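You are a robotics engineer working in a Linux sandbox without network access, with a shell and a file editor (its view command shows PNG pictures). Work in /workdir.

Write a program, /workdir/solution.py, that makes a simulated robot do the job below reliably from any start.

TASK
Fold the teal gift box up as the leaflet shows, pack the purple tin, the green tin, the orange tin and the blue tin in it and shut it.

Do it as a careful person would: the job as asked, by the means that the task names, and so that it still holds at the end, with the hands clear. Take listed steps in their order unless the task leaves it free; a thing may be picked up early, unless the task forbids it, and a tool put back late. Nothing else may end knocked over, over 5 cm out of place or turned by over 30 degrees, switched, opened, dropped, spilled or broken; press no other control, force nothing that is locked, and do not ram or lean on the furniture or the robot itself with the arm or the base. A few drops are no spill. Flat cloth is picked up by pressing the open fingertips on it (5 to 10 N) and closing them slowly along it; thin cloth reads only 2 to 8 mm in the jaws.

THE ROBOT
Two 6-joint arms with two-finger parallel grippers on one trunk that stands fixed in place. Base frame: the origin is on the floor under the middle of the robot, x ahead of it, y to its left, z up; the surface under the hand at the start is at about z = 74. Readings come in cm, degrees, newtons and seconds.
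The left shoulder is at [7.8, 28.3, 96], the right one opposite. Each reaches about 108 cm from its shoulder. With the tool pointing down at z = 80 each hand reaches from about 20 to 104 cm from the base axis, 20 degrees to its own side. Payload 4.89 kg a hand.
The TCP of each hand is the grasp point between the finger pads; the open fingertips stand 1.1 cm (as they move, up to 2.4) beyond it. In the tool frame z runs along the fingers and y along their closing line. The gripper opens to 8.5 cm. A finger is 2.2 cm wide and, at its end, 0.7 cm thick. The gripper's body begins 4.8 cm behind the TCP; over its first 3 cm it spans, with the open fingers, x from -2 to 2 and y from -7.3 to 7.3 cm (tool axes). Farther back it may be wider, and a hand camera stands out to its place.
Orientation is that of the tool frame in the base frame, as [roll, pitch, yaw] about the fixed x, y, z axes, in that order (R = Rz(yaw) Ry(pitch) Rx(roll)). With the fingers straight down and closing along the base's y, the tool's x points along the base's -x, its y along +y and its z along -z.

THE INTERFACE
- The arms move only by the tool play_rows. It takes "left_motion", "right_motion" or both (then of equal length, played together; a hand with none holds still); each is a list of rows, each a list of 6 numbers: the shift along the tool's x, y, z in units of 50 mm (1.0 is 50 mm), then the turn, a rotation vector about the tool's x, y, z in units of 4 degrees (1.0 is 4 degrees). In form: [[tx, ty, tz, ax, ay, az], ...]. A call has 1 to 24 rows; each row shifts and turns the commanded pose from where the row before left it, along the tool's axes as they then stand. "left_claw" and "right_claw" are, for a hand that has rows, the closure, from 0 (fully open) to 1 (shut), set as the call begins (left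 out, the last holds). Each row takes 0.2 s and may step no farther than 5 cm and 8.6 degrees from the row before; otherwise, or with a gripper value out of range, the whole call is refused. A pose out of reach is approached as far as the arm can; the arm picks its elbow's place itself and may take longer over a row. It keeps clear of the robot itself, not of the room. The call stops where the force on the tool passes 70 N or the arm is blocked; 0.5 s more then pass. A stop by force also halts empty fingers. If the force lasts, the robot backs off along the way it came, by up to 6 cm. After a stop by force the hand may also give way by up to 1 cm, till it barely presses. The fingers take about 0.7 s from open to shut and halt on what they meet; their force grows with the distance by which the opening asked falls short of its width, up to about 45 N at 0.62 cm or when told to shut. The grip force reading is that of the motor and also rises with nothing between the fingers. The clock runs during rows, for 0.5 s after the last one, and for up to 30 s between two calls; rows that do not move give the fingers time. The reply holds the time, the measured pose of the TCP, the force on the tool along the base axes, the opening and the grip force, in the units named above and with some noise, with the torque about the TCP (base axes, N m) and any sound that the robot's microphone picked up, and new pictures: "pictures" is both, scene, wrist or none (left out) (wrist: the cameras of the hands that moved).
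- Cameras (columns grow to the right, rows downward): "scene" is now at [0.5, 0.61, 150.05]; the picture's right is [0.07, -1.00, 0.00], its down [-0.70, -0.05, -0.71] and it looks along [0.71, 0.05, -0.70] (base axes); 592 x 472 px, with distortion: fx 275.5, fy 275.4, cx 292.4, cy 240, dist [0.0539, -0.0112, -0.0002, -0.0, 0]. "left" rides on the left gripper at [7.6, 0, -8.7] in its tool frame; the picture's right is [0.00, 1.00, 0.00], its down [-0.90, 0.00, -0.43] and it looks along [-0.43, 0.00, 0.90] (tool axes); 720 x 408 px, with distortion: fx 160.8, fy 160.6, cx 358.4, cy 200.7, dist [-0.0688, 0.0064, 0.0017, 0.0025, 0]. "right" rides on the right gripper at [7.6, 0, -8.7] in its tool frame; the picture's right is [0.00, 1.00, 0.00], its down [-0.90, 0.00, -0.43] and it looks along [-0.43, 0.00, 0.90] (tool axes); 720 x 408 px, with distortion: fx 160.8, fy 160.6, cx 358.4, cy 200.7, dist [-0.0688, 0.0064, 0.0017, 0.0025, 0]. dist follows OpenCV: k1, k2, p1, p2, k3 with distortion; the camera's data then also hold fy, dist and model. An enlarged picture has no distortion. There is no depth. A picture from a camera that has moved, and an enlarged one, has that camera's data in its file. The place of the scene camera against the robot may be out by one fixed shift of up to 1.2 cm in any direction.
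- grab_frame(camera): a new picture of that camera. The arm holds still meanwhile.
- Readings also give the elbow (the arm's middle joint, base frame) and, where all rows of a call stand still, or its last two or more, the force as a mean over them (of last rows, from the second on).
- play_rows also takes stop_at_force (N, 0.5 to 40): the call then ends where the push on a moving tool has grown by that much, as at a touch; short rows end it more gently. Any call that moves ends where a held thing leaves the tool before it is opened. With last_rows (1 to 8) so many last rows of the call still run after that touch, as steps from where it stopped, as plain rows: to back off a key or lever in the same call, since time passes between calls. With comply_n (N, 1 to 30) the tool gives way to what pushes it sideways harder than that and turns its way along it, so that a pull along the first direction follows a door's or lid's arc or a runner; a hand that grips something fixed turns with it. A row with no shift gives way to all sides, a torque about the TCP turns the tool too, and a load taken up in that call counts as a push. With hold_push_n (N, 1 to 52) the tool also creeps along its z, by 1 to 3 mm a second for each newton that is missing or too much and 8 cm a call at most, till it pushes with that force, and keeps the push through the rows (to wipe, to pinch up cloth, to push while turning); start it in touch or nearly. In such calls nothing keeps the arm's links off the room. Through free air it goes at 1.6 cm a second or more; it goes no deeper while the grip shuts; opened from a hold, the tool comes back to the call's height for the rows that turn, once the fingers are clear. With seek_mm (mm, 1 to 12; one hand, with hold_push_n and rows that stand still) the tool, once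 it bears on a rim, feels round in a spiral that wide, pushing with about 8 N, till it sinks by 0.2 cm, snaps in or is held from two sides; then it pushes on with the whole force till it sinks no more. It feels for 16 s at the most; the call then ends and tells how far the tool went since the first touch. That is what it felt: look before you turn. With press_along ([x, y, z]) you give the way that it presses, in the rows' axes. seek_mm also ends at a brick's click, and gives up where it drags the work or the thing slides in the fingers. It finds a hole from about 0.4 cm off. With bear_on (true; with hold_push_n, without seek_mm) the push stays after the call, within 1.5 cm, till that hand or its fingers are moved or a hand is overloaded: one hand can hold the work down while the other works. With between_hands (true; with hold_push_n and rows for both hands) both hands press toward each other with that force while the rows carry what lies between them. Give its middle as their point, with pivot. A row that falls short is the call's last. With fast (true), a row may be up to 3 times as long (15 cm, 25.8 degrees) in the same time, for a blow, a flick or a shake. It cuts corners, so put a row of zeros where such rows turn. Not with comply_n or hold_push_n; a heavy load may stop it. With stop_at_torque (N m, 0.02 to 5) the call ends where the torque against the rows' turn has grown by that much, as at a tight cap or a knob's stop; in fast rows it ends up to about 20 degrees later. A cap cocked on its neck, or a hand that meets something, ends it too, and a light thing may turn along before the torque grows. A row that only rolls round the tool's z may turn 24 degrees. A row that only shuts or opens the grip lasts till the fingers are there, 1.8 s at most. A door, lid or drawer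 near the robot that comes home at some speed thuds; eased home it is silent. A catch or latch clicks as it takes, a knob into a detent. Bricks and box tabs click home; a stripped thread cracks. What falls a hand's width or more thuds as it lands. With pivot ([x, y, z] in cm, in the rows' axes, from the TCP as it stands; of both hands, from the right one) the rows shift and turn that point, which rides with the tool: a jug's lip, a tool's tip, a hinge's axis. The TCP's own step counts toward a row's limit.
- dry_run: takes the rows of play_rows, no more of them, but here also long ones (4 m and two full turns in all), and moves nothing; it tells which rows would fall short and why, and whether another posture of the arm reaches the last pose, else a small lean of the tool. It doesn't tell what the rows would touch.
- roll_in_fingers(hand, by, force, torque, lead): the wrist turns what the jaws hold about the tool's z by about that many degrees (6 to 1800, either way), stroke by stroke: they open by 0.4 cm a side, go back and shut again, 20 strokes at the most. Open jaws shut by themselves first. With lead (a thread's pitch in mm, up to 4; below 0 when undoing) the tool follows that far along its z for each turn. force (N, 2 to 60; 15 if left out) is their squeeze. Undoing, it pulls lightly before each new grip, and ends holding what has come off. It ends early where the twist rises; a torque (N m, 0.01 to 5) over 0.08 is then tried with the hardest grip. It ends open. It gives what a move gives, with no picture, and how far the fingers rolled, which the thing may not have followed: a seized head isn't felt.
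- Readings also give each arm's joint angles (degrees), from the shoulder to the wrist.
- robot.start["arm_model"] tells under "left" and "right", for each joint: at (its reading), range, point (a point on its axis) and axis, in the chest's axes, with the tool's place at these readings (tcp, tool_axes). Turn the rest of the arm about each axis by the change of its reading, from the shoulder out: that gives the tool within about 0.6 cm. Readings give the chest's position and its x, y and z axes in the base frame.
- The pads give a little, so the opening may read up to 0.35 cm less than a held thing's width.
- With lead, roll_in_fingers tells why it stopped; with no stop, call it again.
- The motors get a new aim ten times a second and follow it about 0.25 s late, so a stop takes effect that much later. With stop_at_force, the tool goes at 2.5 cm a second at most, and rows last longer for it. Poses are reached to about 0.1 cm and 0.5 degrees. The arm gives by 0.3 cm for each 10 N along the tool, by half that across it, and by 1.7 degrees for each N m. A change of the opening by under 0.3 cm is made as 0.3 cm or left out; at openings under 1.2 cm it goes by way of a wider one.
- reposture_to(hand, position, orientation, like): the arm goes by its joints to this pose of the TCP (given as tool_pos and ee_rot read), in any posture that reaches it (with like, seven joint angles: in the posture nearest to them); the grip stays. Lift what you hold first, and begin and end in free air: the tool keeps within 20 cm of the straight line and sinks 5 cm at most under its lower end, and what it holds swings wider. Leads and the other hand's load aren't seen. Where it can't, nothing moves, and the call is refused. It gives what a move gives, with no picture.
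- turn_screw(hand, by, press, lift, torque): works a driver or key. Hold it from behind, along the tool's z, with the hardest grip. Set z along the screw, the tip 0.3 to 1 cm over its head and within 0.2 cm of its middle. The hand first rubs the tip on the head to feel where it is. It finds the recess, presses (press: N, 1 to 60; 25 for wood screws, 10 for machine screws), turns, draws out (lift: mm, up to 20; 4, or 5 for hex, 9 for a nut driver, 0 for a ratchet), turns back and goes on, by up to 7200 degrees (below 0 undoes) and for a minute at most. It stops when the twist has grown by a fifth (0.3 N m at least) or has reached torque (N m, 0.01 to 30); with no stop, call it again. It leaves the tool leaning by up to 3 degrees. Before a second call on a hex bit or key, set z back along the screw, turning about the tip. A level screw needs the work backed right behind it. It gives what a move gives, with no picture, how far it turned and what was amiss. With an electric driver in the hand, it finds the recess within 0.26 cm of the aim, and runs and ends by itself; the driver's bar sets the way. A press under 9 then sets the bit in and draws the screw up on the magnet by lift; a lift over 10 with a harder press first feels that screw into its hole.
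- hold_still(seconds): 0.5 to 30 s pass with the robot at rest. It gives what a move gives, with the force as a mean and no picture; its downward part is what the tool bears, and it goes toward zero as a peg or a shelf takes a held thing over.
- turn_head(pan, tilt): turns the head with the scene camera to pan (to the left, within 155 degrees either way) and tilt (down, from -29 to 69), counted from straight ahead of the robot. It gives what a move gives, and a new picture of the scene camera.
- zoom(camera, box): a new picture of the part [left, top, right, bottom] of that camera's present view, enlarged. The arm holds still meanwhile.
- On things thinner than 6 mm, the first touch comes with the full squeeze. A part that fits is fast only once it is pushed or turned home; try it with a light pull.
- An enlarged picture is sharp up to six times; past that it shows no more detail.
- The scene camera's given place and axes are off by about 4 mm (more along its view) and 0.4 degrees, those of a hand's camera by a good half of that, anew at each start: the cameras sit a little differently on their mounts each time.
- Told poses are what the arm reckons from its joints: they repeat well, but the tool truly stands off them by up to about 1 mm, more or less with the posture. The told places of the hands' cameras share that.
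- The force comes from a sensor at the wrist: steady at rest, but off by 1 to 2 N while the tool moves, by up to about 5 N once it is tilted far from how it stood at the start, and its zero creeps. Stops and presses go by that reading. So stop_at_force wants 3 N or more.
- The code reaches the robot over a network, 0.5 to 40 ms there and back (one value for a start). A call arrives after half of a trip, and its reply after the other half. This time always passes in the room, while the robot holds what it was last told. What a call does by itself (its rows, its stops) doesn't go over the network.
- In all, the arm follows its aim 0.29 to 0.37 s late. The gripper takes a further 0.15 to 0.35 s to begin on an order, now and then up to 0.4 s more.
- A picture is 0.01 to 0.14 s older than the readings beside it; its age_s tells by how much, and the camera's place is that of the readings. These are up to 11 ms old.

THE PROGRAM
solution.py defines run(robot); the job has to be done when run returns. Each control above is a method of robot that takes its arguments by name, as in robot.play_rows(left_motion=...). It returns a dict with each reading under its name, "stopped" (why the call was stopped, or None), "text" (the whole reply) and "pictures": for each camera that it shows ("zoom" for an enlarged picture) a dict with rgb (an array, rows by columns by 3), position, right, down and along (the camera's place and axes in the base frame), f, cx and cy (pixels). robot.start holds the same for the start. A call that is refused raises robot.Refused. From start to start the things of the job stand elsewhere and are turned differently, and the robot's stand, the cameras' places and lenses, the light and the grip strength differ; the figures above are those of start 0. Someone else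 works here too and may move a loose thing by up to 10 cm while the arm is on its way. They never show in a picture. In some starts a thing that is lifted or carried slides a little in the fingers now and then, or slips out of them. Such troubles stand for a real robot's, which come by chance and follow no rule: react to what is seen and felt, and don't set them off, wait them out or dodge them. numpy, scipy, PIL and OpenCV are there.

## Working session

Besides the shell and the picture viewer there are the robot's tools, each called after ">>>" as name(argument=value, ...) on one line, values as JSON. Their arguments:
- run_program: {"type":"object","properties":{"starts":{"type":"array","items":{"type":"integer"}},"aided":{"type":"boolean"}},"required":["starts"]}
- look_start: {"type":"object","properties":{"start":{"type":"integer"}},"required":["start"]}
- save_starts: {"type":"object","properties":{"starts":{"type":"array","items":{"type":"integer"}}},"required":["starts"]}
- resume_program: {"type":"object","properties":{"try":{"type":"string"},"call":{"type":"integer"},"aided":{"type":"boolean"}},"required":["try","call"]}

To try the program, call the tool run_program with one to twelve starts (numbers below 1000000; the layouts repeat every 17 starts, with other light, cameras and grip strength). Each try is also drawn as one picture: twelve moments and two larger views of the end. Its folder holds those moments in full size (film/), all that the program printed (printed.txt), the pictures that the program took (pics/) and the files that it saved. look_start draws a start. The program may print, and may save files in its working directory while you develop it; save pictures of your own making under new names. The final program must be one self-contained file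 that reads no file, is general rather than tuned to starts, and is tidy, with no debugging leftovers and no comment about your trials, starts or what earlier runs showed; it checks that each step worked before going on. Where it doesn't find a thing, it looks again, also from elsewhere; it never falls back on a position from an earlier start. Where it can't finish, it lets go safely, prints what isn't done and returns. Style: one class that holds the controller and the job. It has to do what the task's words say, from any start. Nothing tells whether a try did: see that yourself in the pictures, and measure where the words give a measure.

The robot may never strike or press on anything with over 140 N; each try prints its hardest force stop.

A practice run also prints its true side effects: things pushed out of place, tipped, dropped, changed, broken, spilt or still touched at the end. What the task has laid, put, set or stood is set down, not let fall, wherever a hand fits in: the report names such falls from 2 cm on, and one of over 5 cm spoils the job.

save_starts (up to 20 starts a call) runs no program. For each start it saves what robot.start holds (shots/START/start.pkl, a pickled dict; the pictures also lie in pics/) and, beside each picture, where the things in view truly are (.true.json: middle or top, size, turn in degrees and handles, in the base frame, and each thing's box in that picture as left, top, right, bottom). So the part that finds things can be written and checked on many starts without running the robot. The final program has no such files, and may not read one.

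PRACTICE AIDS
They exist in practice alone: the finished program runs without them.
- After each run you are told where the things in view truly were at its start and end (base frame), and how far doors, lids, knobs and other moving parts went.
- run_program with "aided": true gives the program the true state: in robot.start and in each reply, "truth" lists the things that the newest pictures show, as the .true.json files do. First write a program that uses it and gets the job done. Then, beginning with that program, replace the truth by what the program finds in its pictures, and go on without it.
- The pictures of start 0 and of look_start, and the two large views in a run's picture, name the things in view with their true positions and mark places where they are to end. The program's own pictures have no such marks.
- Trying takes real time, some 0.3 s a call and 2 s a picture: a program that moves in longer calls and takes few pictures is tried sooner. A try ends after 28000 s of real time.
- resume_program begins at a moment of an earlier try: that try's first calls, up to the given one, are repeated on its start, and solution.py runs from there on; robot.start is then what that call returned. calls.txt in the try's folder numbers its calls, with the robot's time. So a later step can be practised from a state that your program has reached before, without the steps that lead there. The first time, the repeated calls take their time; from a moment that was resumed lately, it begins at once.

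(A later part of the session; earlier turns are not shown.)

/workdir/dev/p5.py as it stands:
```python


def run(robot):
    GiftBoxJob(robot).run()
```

```bash
cd /workdir/dev; ls; wc -l p1.py p2.py p3.py p4.py p5.py
```

```text
base.py
dbg.py
e1.py
e2.py
e3.py
e4.py
ed.py
f1.py
f2.py
g1.py
kin.py
lg.sh
lib.py
lk.py
m.py
mk.sh
old
p1.py
p2.py
p3.py
p4.py
p5.py
r.py
rcorner.py
rdrop.py
rfull.py
seed.py
st.py
st2.py
state.py
state27.py
t1.py
t10.py
t11.py
t12.py
t13.py
t2.py
t3.py
t4.py
t5.py
t6.py
t7.py
t8.py
t9.py
  523 p1.py
  322 p2.py
  281 p3.py
  381 p4.py
    4 p5.py
 1511 total
```

```bash
cd /workdir/dev; cat p4.py
```

```text
    # ---------------------------------------------------------------- folding

    def crack(self, hand, hinge, out, length, push, arc=40):
        """Lever a flat panel off the table by its cut edge. Gives the hinge as felt, or None if it slips off."""
        camera = self.own_end(hand) if out[0] else -X
        down = 7

        def pad(radius, z):
            return self.finger(hinge + out * (radius + PAD_THICKNESS) + UP * (z - CARD / 2), -UP, camera)

        self.travel(hand, pad(length + 0.7, 0.7), 7, opening=0, rest=2)
        free = self.force(hand)
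        self.go(hand, pad(length + 0.7, -0.2), step=0.25, rest=2)
        for tries in range(6):
            force = self.force(hand) - free
            if force @ out > push - 2 and force[2] > down / 2:
                break
            deeper = -UP * np.clip((down - force[2]) / ARM_STIFFNESS, -0.3, 0.4)
            inward = -self.box_axes() @ out * (np.clip((push - force @ out) / 22, -0.3, 0.6) if tries else 1.1)
            tip, axes = self.aimed_tip(hand)
            self.go(hand, (tip + deeper, axes), (tip + deeper + inward, axes), step=0.15, rest=2)
        felt = (self.to_box(self.tip(hand)) - hinge) @ out - PAD_THICKNESS - length + 0.15
        start, axes = self.aimed_tip(hand)
        start[2] = self.tip(hand)[2]
        swing = [slope(out, angle)[0] * (length - 0.1 * min(1, angle / 20)) - out * length
                 for angle in np.linspace(0, arc, 5)]
        self.go(hand, *[(start + self.box_axes() @ by, axes) for by in swing], rest=2)
        if (self.force(hand) - free) @ out > 4:
            return hinge + out * felt
        self.shift(hand, self.box_axes() @ (out * 3 + UP))
        return None

    def get_under(self, hand, hinge, out, length, camera, scoop):
        """Bring the fingers' narrow side under the edge of a panel that stands a little off the table."""
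        def edge_on(radius, z):
            return self.finger(hinge + out * (radius + PAD_HALF_WIDTH) + UP * (z - CARD / 2), -UP, camera)

        if self.tip(hand)[2] > self.table + 6:
            self.travel(hand, edge_on(length + 1, 2.2), 7, opening=0)
        else:
            self.go(hand, (edge_on(length + 1, 2.2)[0], self.aim[hand][1]), edge_on(length + 1, 2.2))
        self.go(hand, *[edge_on(length + more, 0.15) for more in (0.5, -0.3, -0.9)], edge_on(length - scoop, 0.65))

    def fold_over(self, hand, name, at, top, seconds, firm=0, push=21):
        """Lift a panel off the table and bend it so far over that it springs back to where it belongs."""
        _, hinge, out, outline = PANELS[name]
        length = ((np.array(outline) - hinge) @ out).max()
        hinge, out = np.array([*hinge, CARD / 2]) + at * Y, np.array([*out, 0.0])
        free = self.force(hand)
        if self.folds[name] < 12:
            hinge = self.crack(hand, hinge, out, length, push)
            if hinge is None:
                return
        camera = -X if out[0] else self.own_end(hand)

        def holding(angle):
            return self.finger(beside(hinge, out, angle, length), -UP, camera)

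        if name.endswith('side'):
            hinge = hinge - 2 * Y
        self.get_under(hand, hinge, out, length, camera, 1.0)
        self.go(hand, *map(holding, np.linspace(45, top, 9)), rest=2)
        while firm and top < 160 and np.linalg.norm(self.force(hand) - free) < firm:
            top += 4
            self.go(hand, holding(top), rest=2)
        felt = np.linalg.norm(self.force(hand) - free) > 2
        self.folds[name] = top * (0.57 if seconds else 0.5) if felt else 15.0
        if seconds:
            self.wait(seconds)
        self.go(hand, *map(holding, np.linspace(top, 55, 6)))
        self.shift(hand, self.box_axes() @ (out * 0.5 + UP * 4))

    def fold_ear(self, hand, name, top, lean):
        """Sweep an ear round its upright hinge, with the fingertips low and leading."""
        side, _, out, outline = PANELS[name]
        outward, onward = np.sign(outline[0][0]) * X, np.array([*out, 0.0])
        hinge = outward * (8.1 + 1.2 * cos(self.folds[side]) / sin(self.folds[side])) + onward * 8.4 + UP * 1.2

        def behind_ear(angle, gap=0.0, up=0.0):
            along, behind = onward * cos(angle) - outward * sin(angle), outward * cos(angle) + onward * sin(angle)
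            axes = tool_axes(leaning(behind, lean), -X)
            half = PAD_HALF_WIDTH * abs(behind @ axes[:, 0]) + 1.25 * abs(behind @ axes[:, 1])
            return self.finger(hinge + along * 4 + behind * (half + CARD / 2 + gap) + UP * up, axes[:, 2])

        self.travel(hand, behind_ear(-5, 1.2), 7, opening=0)
        self.go(hand, *map(behind_ear, np.linspace(-5, top, 15)), rest=2)
        self.wait(3)
        self.go(hand, *map(behind_ear, np.linspace(top, 65, 7)), behind_ear(65, up=5))
        self.folds[name] = top * 0.55

    def fold_until(self, hand, name, least, fold, *arguments, **options):
        """Make a fold, and again for as long as a look shows that it stands at less than it should."""
        tries = 0
        while self.folds[name] < least:
            if tries == 4:
                raise RuntimeError(f"the {name} doesn't stay folded")
            tries += 1
            with suppress(RuntimeError):
                fold(hand, name, *arguments, **options)
            self.stand_by(hand)
            self.look(name)

    def on_inner_wall(self, wall, bend, overlap):
        """The fingers' pose behind the inner wall, for the front wall's angle and the bend above it."""
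        top = np.array([0, -8.65, CARD / 2]) + 4.35 * slope(-Y, wall)[0] + 0.6 * slope(-Y, wall + 0.6 * bend)[0]
        return self.finger(beside(top, -Y, wall + bend, 4.2, overlap), -UP, -Y)

    def raise_front(self):
        """Lift the front wall by the inner wall's edge, curl the inner wall over the ears and press the wall top flat."""
        hand = self.front_hand
        if self.folds['wall top'] + self.folds['inner wall'] < 12:
            if self.crack(hand, np.array([0, -13.0, CARD / 2]), -Y, 4.8, 19, arc=42) is None:
                return False
        self.get_under(hand, np.array([0, -8.5, CARD / 2]), -Y, 9.15, -Y, 1.15)
        steps = ((5, 42, 2), (15, 42, 2.3), (30, 40, 2.3), (45, 35, 2.3), (60, 28, 2.2),
                 (75, 20, 2), (88, 15, 1.8), (90, 30, 1.6), (90, 50, 1.4), (90, 70, 1.3))
        self.go(hand, *[self.on_inner_wall(*step) for step in steps], step=0.8, rest=2)
        self.go(hand, *[self.finger((0, y, z), -UP, -Y) for y, z in ((-7.9, 5.6), (-8.4, 4.5))], step=0.3)
        for y, z in ((-8.55, 2.9), (-7.6, 2.7), (-6.8, 2.5)):
            self.go(hand, self.finger((0, y, z), -UP, -Y), step=0.3, rest=2)
            self.wait(3)
            if self.tip(hand)[2] < self.table + WALL_HEIGHT + 0.05:
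                break
        self.shift(hand, 9 * UP, step=1.5)
        return True

    def roll_inner_wall(self):
        """Catch the front wall with one pad, and with the other turn the inner wall down and in at its very foot."""
        hand = self.front_hand

        def outer_pad(opening, lean, y, z, back=0):
            along = leaning(-Y, lean)
            return self.finger(np.array([0, y, z]) + slope(Y, lean)[0] * opening / 2 - along * back, along)

        arc = [np.array([-8.65, CARD / 2]) + 3.4 * np.array([-cos(angle), sin(angle)]) for angle in range(14, 80, 13)]
        self.travel(hand, outer_pad(7.5, 45, *arc[0], back=7), 11, opening=7.5)
        self.go(hand, *[outer_pad(7.5, 45, *point) for point in arc], step=1, rest=1)
        steps = ((5.8, 45, -9.2, 3.5), (4.2, 45, -9.1, 3.5), (4.2, 20, -9.1, 3.5), (4.2, 0, -9.0, 3.2),
                 (3.8, 0, -8.95, 2.5), (3.4, 0, -8.9, 2.0), (3.0, 0, -8.9, 1.5), (3.0, 0, -8.9, 0.45),
                 (2.3, 0, -8.9, 0.45), (1.6, 0, -8.9, 0.5), (0.3, 0, -8.5, 0.6))
        for opening, lean, y, z in steps:
            self.go(hand, outer_pad(opening, lean, y, z), opening=opening, step=0.4, turn=5, rest=3)
            if np.linalg.norm(self.force(hand)) > 30:
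                break
        flat = self.now[f'{hand}_width'] < 1.15
        self.shift(hand, 0, opening=4.5, rest=3)
        self.shift(hand, 8 * UP)
        return flat

    def press_tabs_home(self):
        hand = self.front_hand
        for x in (0, -4.5, 4.5):
            self.travel(hand, self.finger((x, -8.35, 5.4)), 7, opening=0, rest=3)
            self.go(hand, self.finger((x, -8.35, 3.0)), step=0.3, rest=4)
            self.go(hand, self.finger((x, -8.35, 6)), step=1)
            if self.clicks >= 2:
                return

    def fold_front(self):
        """Raise the front wall and roll the inner wall in over the ears, until both tabs have clicked."""
        guesses = [{'front wall': wall, 'wall top': min(0.6 * bend, 90), 'inner wall': bend - min(0.6 * bend, 90)}
                   for wall in np.arange(0, 91, 10.0) for bend in np.arange(0, 181, 15.0)]
        for _ in range(5):
            if self.clicks >= 2:
                return
            with suppress(RuntimeError):
                bend = self.folds['wall top'] + self.folds['inner wall']
                if bend > 160 or (bend > 55 or self.raise_front()) and self.roll_inner_wall():
                    self.press_tabs_home()
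            self.stand_by(self.front_hand)
            if self.clicks >= 2:
                self.folds.update({name: 90.0 for name in PANELS
                                   if name in guesses[0] or name.endswith(('side', 'front ear'))})
            self.look(guesses=guesses if self.clicks < 2 else ())
        if self.clicks < 2:
            raise RuntimeError("the inner wall's tabs don't click home")

    def fold_tray(self):
        """The leaflet's steps 2 to 5: the sides, the front ears, the front wall and the inner wall."""
        self.bring_to_work(0.55 if self.folds['near side'] < 12 else 1.5)
        self.stand_by(self.front_hand)
        self.hold_down(self.lid_hand, 0, 5.4, 48)
        for word in ('far', 'near'):
            self.fold_until(self.front_hand, f'{word} side', 72, self.fold_over, -0.5, 140, 8, firm=10.5, push=19)
        for word in ('far', 'near'):
            self.fold_until(self.front_hand, f'{word} front ear', 65, self.fold_ear, 165, 13)
        self.fold_front()

    def fold_back_ears(self):
        self.bring_to_work(1.5)
        self.stand_by(self.lid_hand)
        self.hold_down(self.front_hand, 0, -1.9, 25)
        for word in ('near', 'far'):
            self.fold_until(self.lid_hand, f'{word} back ear', 70, self.fold_ear, 155, 7)

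    def crease_lid(self):
        """Crease the lid's wings and flap while the table still backs them. The flap is left springy."""
        self.bring_to_work(1.5)
        self.stand_by(self.lid_hand)
        self.hold_down(self.front_hand, 0, 17.5, 48, lean=30)
        for word in ('far', 'near'):
            self.fold_until(self.lid_hand, f'{word} wing', 87, self.fold_over, 23, 167, 8)
        self.fold_until(self.lid_hand, 'flap', 35, self.fold_over, 0, 100, 0)

    def swing_lid_up(self, hand, name):
        """Pinch the near wing and swing the back wall upright, with the lid on it."""
        up_wing = slope(-X, self.folds['near wing'])[0]
        back = Y * cos(45) + up_wing * sin(45)
        rest = self.folds[name]

        def pinch(angle, away=0):
            swing = turned(X * angle)
            tip = swing @ (np.array([-7.75, 13.85, 0]) + up_wing * 1.5 + back * away) + (0, 8.65, CARD / 2)
            return self.finger(tip, swing @ -back, swing @ Y)

        self.travel(hand, pinch(rest, 7), 7, opening=3.4)
        if not self.go(hand, pinch(rest), rest=2, stop_at_force=12):
            return
        self.go(hand, pinch(rest), opening=0, rest=4)
        with suppress(RuntimeError):
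            if self.now[f'{hand}_width'] > CARD / 2:
                self.go(hand, *map(pinch, np.linspace(rest, 92, 12)), rest=5)
        self.go(hand, *map(pinch, (74, 66, 58, 50, 42)))
        self.go(hand, pinch(42), opening=3.4, rest=3)
        self.go(hand, pinch(42, 7))
        self.folds[name] = 31.0

    def fold_back_wall(self):
        self.stand_by(self.lid_hand)
        self.hold_down(self.front_hand, 2, -8.35, 10, lean=45, z=WALL_HEIGHT)
        self.fold_until(self.lid_hand, 'back wall', 18, self.swing_lid_up)

    # ---------------------------------------------------------------- packing and shutting

    def pack_tin(self, colour, hand, lean):
        """Carry a held tin to a free slot, over the open lid if it comes from that end, and stand it there."""
        def rating(slot):
            room = min([np.linalg.norm(self.to_box(self.tins[other])[:2] - slot) for other in self.packed] + [5.3])
            return 20 * room + slot[1] * self.own_end(hand)[1] + slot[0] / 2

        x, y = max(SLOTS, key=rating)
        side = unit([-1, -np.sign(x * y), 0])
        place, axes = self.finger((x, y, CARD), leaning(side, lean), side)
        above = on_tin(place, axes) + 5.5 * UP, axes
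        start = self.to_box(self.tip(hand))
        if start[1] > 8:
            height = self.outline()[:, 2].max() - self.table + 3
            path = self.over(hand, (self.to_base((0, np.clip(start[1], 12, 23), height)), axes), height)
            path += [(self.to_base((x, 10, 7.5)), axes), above]
        else:
            path = self.over(hand, above, 6.4)
        if self.go(hand, *path, carrying=True, step=3) and self.set_tin_down(hand, place, axes, 1.7):
            self.tins[colour] = place
            self.packed.add(colour)
        elif self.holds_tin(hand):
            raise RuntimeError(f'the {colour} tin finds nothing to stand on')
        self.park(hand)

    def pack_tins(self):
        """Pack the tins one after the other, until a look shows them all in the tray, clear of its walls."""
        self.park(*HANDS)
        for _ in range(16):
            strays = self.look_in_tray()
            left = [colour for colour in TIN_HUES if colour not in self.packed]
            if not left:
                return
            if strays:
                colour = min(left, key=lambda colour: len(self.not_at[colour]))
                self.tins[colour] = strays[0]
            else:
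                colour = left[0]
                self.look_for_tin(colour)
            held = self.pick_tin(colour)
            if held:
                (self.pack_tin if held[1] == PACKING_LEAN and not strays else self.set_aside)(colour, *held)
        raise RuntimeError("the tins can't all be packed")

    def on_front_wall(self, lean, sink):
        """A pose of shut fingers on the front wall's top, from which they can tip upright to overhang it."""
        along, under = slope(Y, lean - 90)
        return self.finger(np.array([2, -8.785, WALL_HEIGHT - sink]) - 0.45 * under, along, -Y)

    def behind_lid(self, wall, lid, length, lean, gap=0.0):
        """The fingers' pose with a corner behind the lid, some length from its hinge, at these two folds."""
        along, behind = slope(Y, wall + lid)
        half = slope(Y, -lean)[0] * PAD_HALF_WIDTH
        hinge = np.array([-2, 8.65, CARD / 2]) + 4.35 * slope(Y, wall)[0]
        touch = hinge + along * length + behind * (CARD / 2 + gap)
        return self.finger(touch + half * np.sign(half @ behind), leaning(Y, lean), Y)

    def swing_lid_shut(self):
        """Swing the lid over from behind, while the other hand's finger turns the flap in behind the front wall."""
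        hand, guide = self.lid_hand, self.front_hand
        wall, lid = self.folds['back wall'], self.folds['lid']

        def on_lid(*angles):
            return [self.behind_lid(90, angle, 9.8 + 0.015 * angle, 35) for angle in angles]

        height = self.outline()[:, 2].max() - self.table + 3
        if wall + lid < 60:
            self.travel(hand, self.behind_lid(wall, lid, 19, 45, 1.5), height, opening=0)
            steps = [(wall, lid, 14.8, 45, 1), ((wall + 55) / 2, lid, 14.8, 45), (55, lid, 14.3, 45),
                     (63, lid, 12, 43), (70, lid, 10, 40), (80, lid, 9.3, 35), (90, lid, 9.5, 35)]
        else:
            self.travel(hand, self.behind_lid(wall, lid, 12, 35, 5), height, opening=0)
            steps = [(wall, lid, 9, 35, 1)] + [(angle, lid, 9, 35) for angle in np.linspace(wall, 90, 5)]
        self.go(hand, *[self.behind_lid(*step) for step in steps], step=2.5, rest=2)
        self.go(hand, *on_lid(*np.linspace(min(lid + 10, 68), 68, 8)), step=2.5, rest=2)
        self.go(guide, *[self.on_front_wall(lean, 0.8) for lean in (28, 21, 14, 7, 0)], rest=2)
        self.go(hand, *on_lid(73, 78, 83), step=0.3, rest=2)
        self.go(guide, *[self.on_front_wall(lean, 0.8) for lean in (7, 14, 21, 28)], self.on_front_wall(35, -7))
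        self.go(hand, *on_lid(87, 90, 93, 95), step=0.3, rest=4, stop_at_force=14)
        self.go(hand, *on_lid(88, 50))
        self.folds.update({'back wall': 87.0, 'lid': 94.0, 'flap': 88.0})

    def shut_lid(self):
        """Shut the lid on the packed tins, and see that it stays down with the hands clear."""
        guesses = [{'back wall': wall, 'lid': lid, 'flap': 88.0 if wall + lid > 162 else self.folds['flap']}
                   for wall in np.arange(7, 88, 8.0) for lid in np.arange(1, 99, 3.0) if -55 < lid - wall < 15]
        for _ in range(5):
            self.look(guesses=guesses)
            if self.folds['back wall'] + self.folds['lid'] > 176:
                return
            if self.folds['back wall'] < 18:
                self.fold_back_wall()
                self.park(*HANDS)
            self.descend(self.front_hand, self.on_front_wall(35, -0.5), 9, 0)
            self.go(self.front_hand, self.on_front_wall(35, 0.7), step=0.6, rest=2)
            self.look()
            if np.linalg.norm(self.on_front_wall(35, 0.3)[0] - self.tip(self.front_hand)) < 1:
                self.swing_lid_shut()
            self.park(*HANDS)
            self.wait(5)
        raise RuntimeError("the lid doesn't stay shut")

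    # ---------------------------------------------------------------- the whole job

    def let_go(self):
        """Put back a tin that is held, take the fingers off the box and park both hands."""
        for hand in HANDS:
            with suppress(RuntimeError, self.robot.Refused):
                self.release(hand)
                if self.holds_tin(hand):
                    place, axes = self.carried[hand], self.aim[hand][1]
                    self.travel(hand, (on_tin(place, axes) + 4 * UP, axes), self.clear_height(self.tip(hand), place))
                    self.set_tin_down(hand, place, axes)
                elif self.now[f'{hand}_width'] > self.opening[hand] + CARD / 2:
                    self.shift(hand, 0, opening=self.now[f'{hand}_width'] + 2, rest=3)
                self.shift(hand, -6 * self.aim[hand][1][:, 2])
        with suppress(RuntimeError, self.robot.Refused):
            self.park(*HANDS)

    def attempt(self, step):
        """Take a step. Where it fails, let go, look at the box afresh and take the step again."""
        for failures in range(4):
            try:
                if failures and step != self.survey:
                    self.look()
                step()
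                return True
            except (RuntimeError, ValueError, self.robot.Refused) as trouble:
                print(f'{step.__name__}: {trouble}')
                self.let_go()
        return False

    def run(self):
        steps = {
            'finding the blank': self.survey,
            'folding the sides and the front': self.fold_tray,
            'folding the back ears': self.fold_back_ears,
            "creasing the lid's wings and flap": self.crease_lid,
            'raising the back wall': self.fold_back_wall,
            'packing the tins': self.pack_tins,
            'shutting the lid': self.shut_lid,
        }
        for done, step in enumerate(steps.values()):
            if not self.attempt(step):
                print(f"Not done: {', '.join(list(steps)[done:])}.")
                return
        print('The box is folded, packed and shut.')
```

```bash
cd /workdir/dev; cat p2.py
```

```text
class GiftBoxJob:
    """The controller of both arms and the job itself."""

    def __init__(self, robot):
        self.robot = robot
        self.now = robot.start
        self.aim = {hand: self.tool_pose(hand) for hand in HANDS}
        self.opening = {hand: self.now[f'{hand}_width'] for hand in HANDS}
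        self.holding_down = {}
        self.scene = None
        self.scene_fix = np.zeros(6)
        self.table = 74.0
        self.edge = None
        self.pose = None
        self.mirror = 1
        self.lid_hand, self.front_hand = HANDS
        self.folds = dict.fromkeys(PANELS, 0.0)
        self.tins = {}
        self.not_at = {colour: [] for colour in TIN_HUES}
        self.packed = set()
        self.carried = {}
        self.misses = 0
        self.random = np.random.default_rng(0)
        self.clicks = 0

    # ---------------------------------------------------------------- moving

    def tool_pose(self, hand):
        axes = Rotation.from_euler('xyz', self.now[f'{hand}_ee_rot'], degrees=True).as_matrix()
        return np.array(self.now[f'{hand}_tool_pos'], float), axes

    def tip(self, hand):
        """Where the point between the fingertips is, in the base frame."""
        position, axes = self.tool_pose(hand)
        return position + axes[:, 2] * finger_reach(self.opening[hand])

    def force(self, hand):
        """The force on a hand, along the box's axes."""
        return np.array(self.now.get(f'{hand}_mean force', self.now[f'{hand}_ft_force'])) @ self.box_axes()

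    def box_axes(self):
        lid_way = level(self.pose[2])
        return np.column_stack([self.mirror * np.cross(lid_way, UP), lid_way, UP])

    def to_base(self, point):
        return np.array([*self.pose[:2], self.table]) + self.box_axes() @ point

    def to_box(self, point):
        return (point - np.array([*self.pose[:2], self.table])) @ self.box_axes()

    def depth(self, point):
        """How far behind the table's edge a point lies."""
        return point[:2] @ self.edge[0][:2] - self.edge[1]

    def finger(self, tip, along=-UP, camera=-X):
        """A pose of the fingertips, given in the box frame."""
        axes = self.box_axes()
        return self.to_base(tip), tool_axes(axes @ along, axes @ camera)

    def own_end(self, hand):
        return Y if hand == self.lid_hand else -Y

    def play(self, **arguments):
        self.now = self.robot.play_rows(**arguments)
        self.clicks += ' '.join(re.findall(r'heard:.*', self.now['text'])).count('click')
        return self.now['stopped']

    def move(self, paths, opening=None, step=4.5, turn=8.0, rest=0, carrying=False, **options):
        """Lead fingertips through poses (hand -> list). False if a touch or a lost load ended it."""
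        self.opening.update(dict.fromkeys(paths, opening) if opening is not None else {})
        options.update({f'{hand}_claw': 1 - opening / FULL_OPENING for hand in paths if opening is not None})
        paths = {hand: [within_reach(hand, *pose) for pose in poses] for hand, poses in paths.items()}
        ahead = [{hand: (tip - axes[:, 2] * finger_reach(self.opening[hand]), axes)
                  for hand, (tip, axes) in zip(paths, poses)} for poses in zip(*paths.values())]
        ahead += ahead[-1:] * rest
        for _ in range(30):
            ahead = in_steps(self.aim, ahead, step, turn)
            batch = ahead[:24]
            rows = {f'{hand}_motion': as_rows([self.aim[hand]] + [poses[hand] for poses in batch]) for hand in paths}
            stopped = self.play(**rows, **options)
            if stopped or 'out of reach' in self.now['text']:
                self.aim.update({hand: self.tool_pose(hand) for hand in (HANDS if stopped else paths)})
                if stopped and ('as much as was asked' in stopped or carrying and 'left the tool' in stopped):
                    return False
                reason = stopped or 'a pose is out of reach'
                for hand, push in self.holding_down.items():
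                    self.bear(hand, push)
                if 'left the tool' not in reason:
                    raise RuntimeError(reason)
                row = re.search(r'row (\d+)', stopped)
                ahead = ahead[min(int(row.group(1)), len(batch)) - 1 if row else 0:]
                continue
            self.aim.update(batch[-1])
            ahead = ahead[24:]
            if not ahead:
                return True
        raise RuntimeError('a move is stopped again and again')

    def go(self, hand, *poses, **options):
        return self.move({hand: list(poses)}, **options)

    def aimed_tip(self, hand):
        position, axes = self.aim[hand]
        return position + axes[:, 2] * finger_reach(self.opening[hand]), axes

    def shift(self, hand, by, **options):
        tip, axes = self.aimed_tip(hand)
        return self.go(hand, (tip + by, axes), **options)

    def drawn_in(self, point):
        """A point, brought forward if it lies near whatever stands at the back of the table."""
        return point - max(0, self.depth(point) - 30) * self.edge[0] if self.edge else point

    def over(self, hand, pose, height):
        """The poses that lead up to a height, across, and down to a pose."""
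        ends = [(np.array([*tip[:2], max(tip[2], self.table + height)]), axes)
                for tip, axes in (self.aimed_tip(hand), pose)]
        return [ends[0], *[(self.drawn_in(tip), axes) for tip, axes in ends], ends[1], pose]

    def travel(self, hand, pose, height=8, rest=1, **options):
        """Go through free air to a pose, and reckon further moves from where the hand has truly come to rest."""
        arrived = self.go(hand, *self.over(hand, pose, height), rest=rest, **options)
        self.aim[hand] = self.tool_pose(hand)
        return arrived

    def touch_down(self, hand, depth, **options):
        """Lower a hand slowly until it bears on something. False if it doesn't."""
        return not self.shift(hand, -UP * depth, step=0.2, stop_at_force=4, **options)

    def wait(self, seconds):
        self.now = self.robot.hold_still(seconds=seconds)

    def bear(self, hand, push):
        down = self.aim[hand][1].T @ -UP
        self.play(**{f'{hand}_motion': [[0.0] * 6] * 6}, hold_push_n=push, bear_on=True, press_along=down.tolist())

    def descend(self, hand, pose, height, opening):
        """Travel to above a pose, and come down to it feeling for anything in the way."""
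        self.travel(hand, self.over(hand, pose, height)[-2], height, opening=opening)
        if not self.go(hand, pose, rest=2, stop_at_force=12):
            raise RuntimeError(f'the {hand} hand meets something on its way down')

    def hold_down(self, hand, x, y, push, lean=35, z=CARD):
        """Pin the box to the table with a hand that leans toward its own end, and see that it is the right spot."""
        own = self.own_end(hand)
        spot = np.array([x, y, z + 0.15]) + PAD_HALF_WIDTH * (UP * sin(lean) - own * cos(lean))
        self.release(hand)
        self.descend(hand, self.finger(spot, leaning(own, lean), own), 9, 4.5)
        self.bear(hand, push)
        self.holding_down[hand] = push
        self.look()
        if np.linalg.norm(self.to_box(self.tip(hand)) - spot) > 1.5:
            raise RuntimeError('the box has been moved')

    def release(self, hand):
        if self.holding_down.pop(hand, None):
            self.aim[hand] = self.tool_pose(hand)
            self.shift(hand, UP * 4, rest=1)
            self.aim[hand] = self.tool_pose(hand)

    def stand_by(self, hand, height=10):
        """Take a hand out of the scene camera's view, beyond its own end of the box."""
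        self.release(hand)
        self.travel(hand, self.finger((-3, 42 if hand == self.lid_hand else -29, height + 2)), height)

    def park(self, *hands):
        for hand in hands:
            self.release(hand)
        rests = {hand: (np.array([42, 58 if hand == 'left' else -58, self.table + 28]), tool_axes(-UP, -X))
                 for hand in hands}
        if any(np.linalg.norm(self.tip(hand) - rests[hand][0]) > 1 for hand in hands):
            self.move({hand: self.over(hand, pose, 20) for hand, pose in rests.items()})

    # ---------------------------------------------------------------- seeing

    def picture(self, reply, fix=None):
        view = dict(next(iter(reply['pictures'].values())))
        view['position'] = np.array(view['position'], float)
        view['axes'] = np.array([view['right'], view['down'], view['along']], float)
        return view if fix is None else remounted(view, fix)

    def turn_head(self, pan, tilt):
        self.now = self.robot.turn_head(pan=pan, tilt=tilt)
        self.scene = self.picture(self.now)

    def zoom(self, camera, whole, points, fix=None):
        """An enlarged picture of the part of a camera's view `whole` that holds these points."""
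        pixels = project(whole if fix is None else remounted(whole, fix), points)
        size = np.array(whole['rgb'].shape[1::-1])
        half = size / 2 * np.clip((np.ptp(pixels, axis=0) / size).max(), 1 / 8, 1)
        middle = np.clip((pixels.min(axis=0) + pixels.max(axis=0)) / 2, half, size - half)
        box = [int(value) for value in (*(middle - half), *(middle + half))]
        return self.picture(self.robot.zoom(camera=camera, box=box), fix)

    def placed(self, pose=None, folds=None):
        return place_panels(self.pose if pose is None else pose, folds or self.folds, self.table, self.mirror)

    def outline(self, guess=None):
        """Points along the edges of all panels, in the base frame."""
        placed = self.placed(folds={**self.folds, **(guess or {})})
        return np.concatenate([SAMPLES[name][0] @ matrix.T + offset for name, (matrix, offset) in placed.items()])

    def view_box(self, margin=3, guesses=()):
        outline = np.concatenate([self.outline(guess)[::3] for guess in (None, *guesses[::5])])
        points = np.concatenate([outline + margin * way for way in (X, -X, Y, -Y, 2 * UP)])
        return {**self.zoom('scene', self.scene, points, self.scene_fix), 'arms': self.arm_balls()}

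    def arm_balls(self):
        """Balls (middle, radius) that hold the hands and forearms."""
        balls = []
        for hand in HANDS:
            tip, axes = self.tip(hand), self.tool_pose(hand)[1]
            balls += [(tip - axes[:, 2] * back, min(3 + 0.6 * back, 8)) for back in range(0, 28, 3)]
            balls.append((tip + axes @ HAND_SHAPE[-1][:3], 3))
            balls += [(middle, 12) for middle in np.linspace(tip - 33 * axes[:, 2], self.now[f'{hand}_elbow'], 8)]
        return balls

    def fit_box(self, view, reaches=(1.2, 0.7, 0.4, 0.35)):
        """Fit the box's pose, and the folds that are neither flat nor locked square, to a picture."""
        bent = [name for name, angle in self.folds.items() if angle not in (0, 90)]

        def folds(change):
            return {**self.folds, **{name: self.folds[name] + more for name, more in zip(bent, change[3:])}}

        change = fit_edges(lambda c: [(view, self.placed(self.pose + c[:3], folds(c)))],
                           [2, 2, 4] + [1.5] * len(bent), reaches)
        self.pose, self.folds = self.pose + change[:3], folds(change)
        return edge_support(view, self.placed())

    def agreement(self, view, guess, reach):
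        """How well a picture agrees with the model, if some folds stand as guessed."""
        found, lacking = count_edges(view, self.placed(folds={**self.folds, **guess}), reach)
        return found - 0.7 * lacking

    def gauge(self, view, name):
        """Set a fold to the angle at which the model agrees best with a picture.

        A far panel shows nearly the same outline flat and upright, so there what the hand has felt counts for more.
        """
        angles, trust = np.arange(0, 115, 3.0), 0.25 if name in ('far side', 'far wing') else 0.04
        scores = [self.agreement(view, {name: angle}, 0.22) - trust * abs(angle - self.folds[name]) for angle in angles]
        self.folds[name] = angles[np.convolve(np.pad(scores, 1, 'edge'), [1, 2, 1], 'valid').argmax()]

    def look(self, *unsure, guesses=(), astray=False):
        """Find the box's pose anew. Measure the folds named, and choose among guesses at linked folds."""
        pose, folds, fits = self.pose, self.folds, []
        for margin in (3, 14, 25)[astray:]:
            self.pose, self.folds = pose, dict(folds)
            view = self.view_box(margin, guesses)
            if margin > 3:
                self.pose, _ = match_silhouette(view, folds, self.table, self.mirror, pose, margin,
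                                                pose[2] + np.arange(-2 * margin, 2 * margin + 1, 2))
                view = self.view_box(3, guesses)
            support = self.fit_box(view)
            if guesses:
                self.folds.update(max(guesses, key=lambda guess: self.agreement(view, guess, 0.55)))
                support = self.fit_box(view)
            if unsure:
                for name in unsure:
                    self.gauge(view, name)
                support = self.fit_box(view, (0.5, 0.35))
            fits.append((support, margin, self.pose, self.folds, view))
            if support > 0.7:
                break
        support, _, self.pose, self.folds, view = max(fits)
        if support < 0.45:
            self.pose, self.folds = pose, folds
            raise RuntimeError("the box isn't seen")
        return view

    def survey(self):
        """Find the blank and the table's edge, and share out the work between the hands."""
        self.park(*HANDS)
        for pan, tilt in ((0, 45), (35, 45), (-35, 45), (0, 30), (0, 60)):
            self.turn_head(pan, tilt)
            self.pose, score = match_silhouette(self.scene, self.folds, self.table, self.mirror,
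                                                level(pan) * 75, 40, np.arange(0, 360, 4))
            if score > 0.65:
                break
        else:
            raise RuntimeError("the blank isn't seen")
        self.fit_box(self.view_box(), (2.0, 1.2, 0.7))
        self.calibrate()
        self.scene = self.picture(self.robot.grab_frame(camera='scene'))
        self.edge = find_table_edge(remounted(self.scene, self.scene_fix), self.pose, self.table)
        if self.edge is None:
            raise RuntimeError("the table's edge isn't seen")
        self.mirror = 1 if np.cross(level(self.pose[2]), UP) @ self.edge[0] > 0 else -1
        self.lid_hand, self.front_hand = HANDS[::self.mirror]

    def calibrate(self):
        """Feel the table's height, and correct the scene camera by a hand camera's views of the blank."""
        hand = hand_for(self.pose)
        middle = self.to_base((0, 0, 0))
        self.travel(hand, (middle + UP * 2.5, tool_axes(-UP, -X)), 16, opening=0)
        if not self.touch_down(hand, 5):
            raise RuntimeError("the table isn't felt")
        self.shift(hand, -0.4 * UP, step=0.2, rest=2)
        self.table = self.tip(hand)[2] - CARD
        views = []
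        for side, along in ((Y, 5), (Y, -9), (-Y, 0)):
            tip = np.array([middle[0] - 3, middle[1] + along, self.table + 13])
            if side[1] < 0:
                self.go(hand, (tip, tool_axes(-UP, -X)))
            self.travel(hand, (tip, tool_axes(-UP, side)), 6)
            views.append(self.picture(self.robot.grab_frame(camera=hand)))
        self.go(hand, (tip, tool_axes(-UP, -X)))
        self.park(hand)
        scene = self.view_box()
        self.pose, _ = match_silhouette(scene, self.folds, self.table, self.mirror, self.pose, 12,
                                        self.pose[2] + np.arange(-30, 31, 2))

        def scenes(change):
            placed = self.placed(self.pose + change[:3])
            return [(remounted(scene, change[3:9]), placed)] + [(remounted(v, change[9:]), placed) for v in views]

        change = fit_edges(scenes, [3, 3, 4] + [0.8] * 3 + [0.4] * 3 + [0.25] * 6, (3, 2, 1, 0.6, 0.35, 0.35))
        if min(edge_support(*pair) for pair in scenes(change)) < 0.35:
            raise RuntimeError("the cameras disagree about the blank")
        self.pose, self.scene_fix = self.pose + change[:3], self.scene_fix + change[3:9]
```

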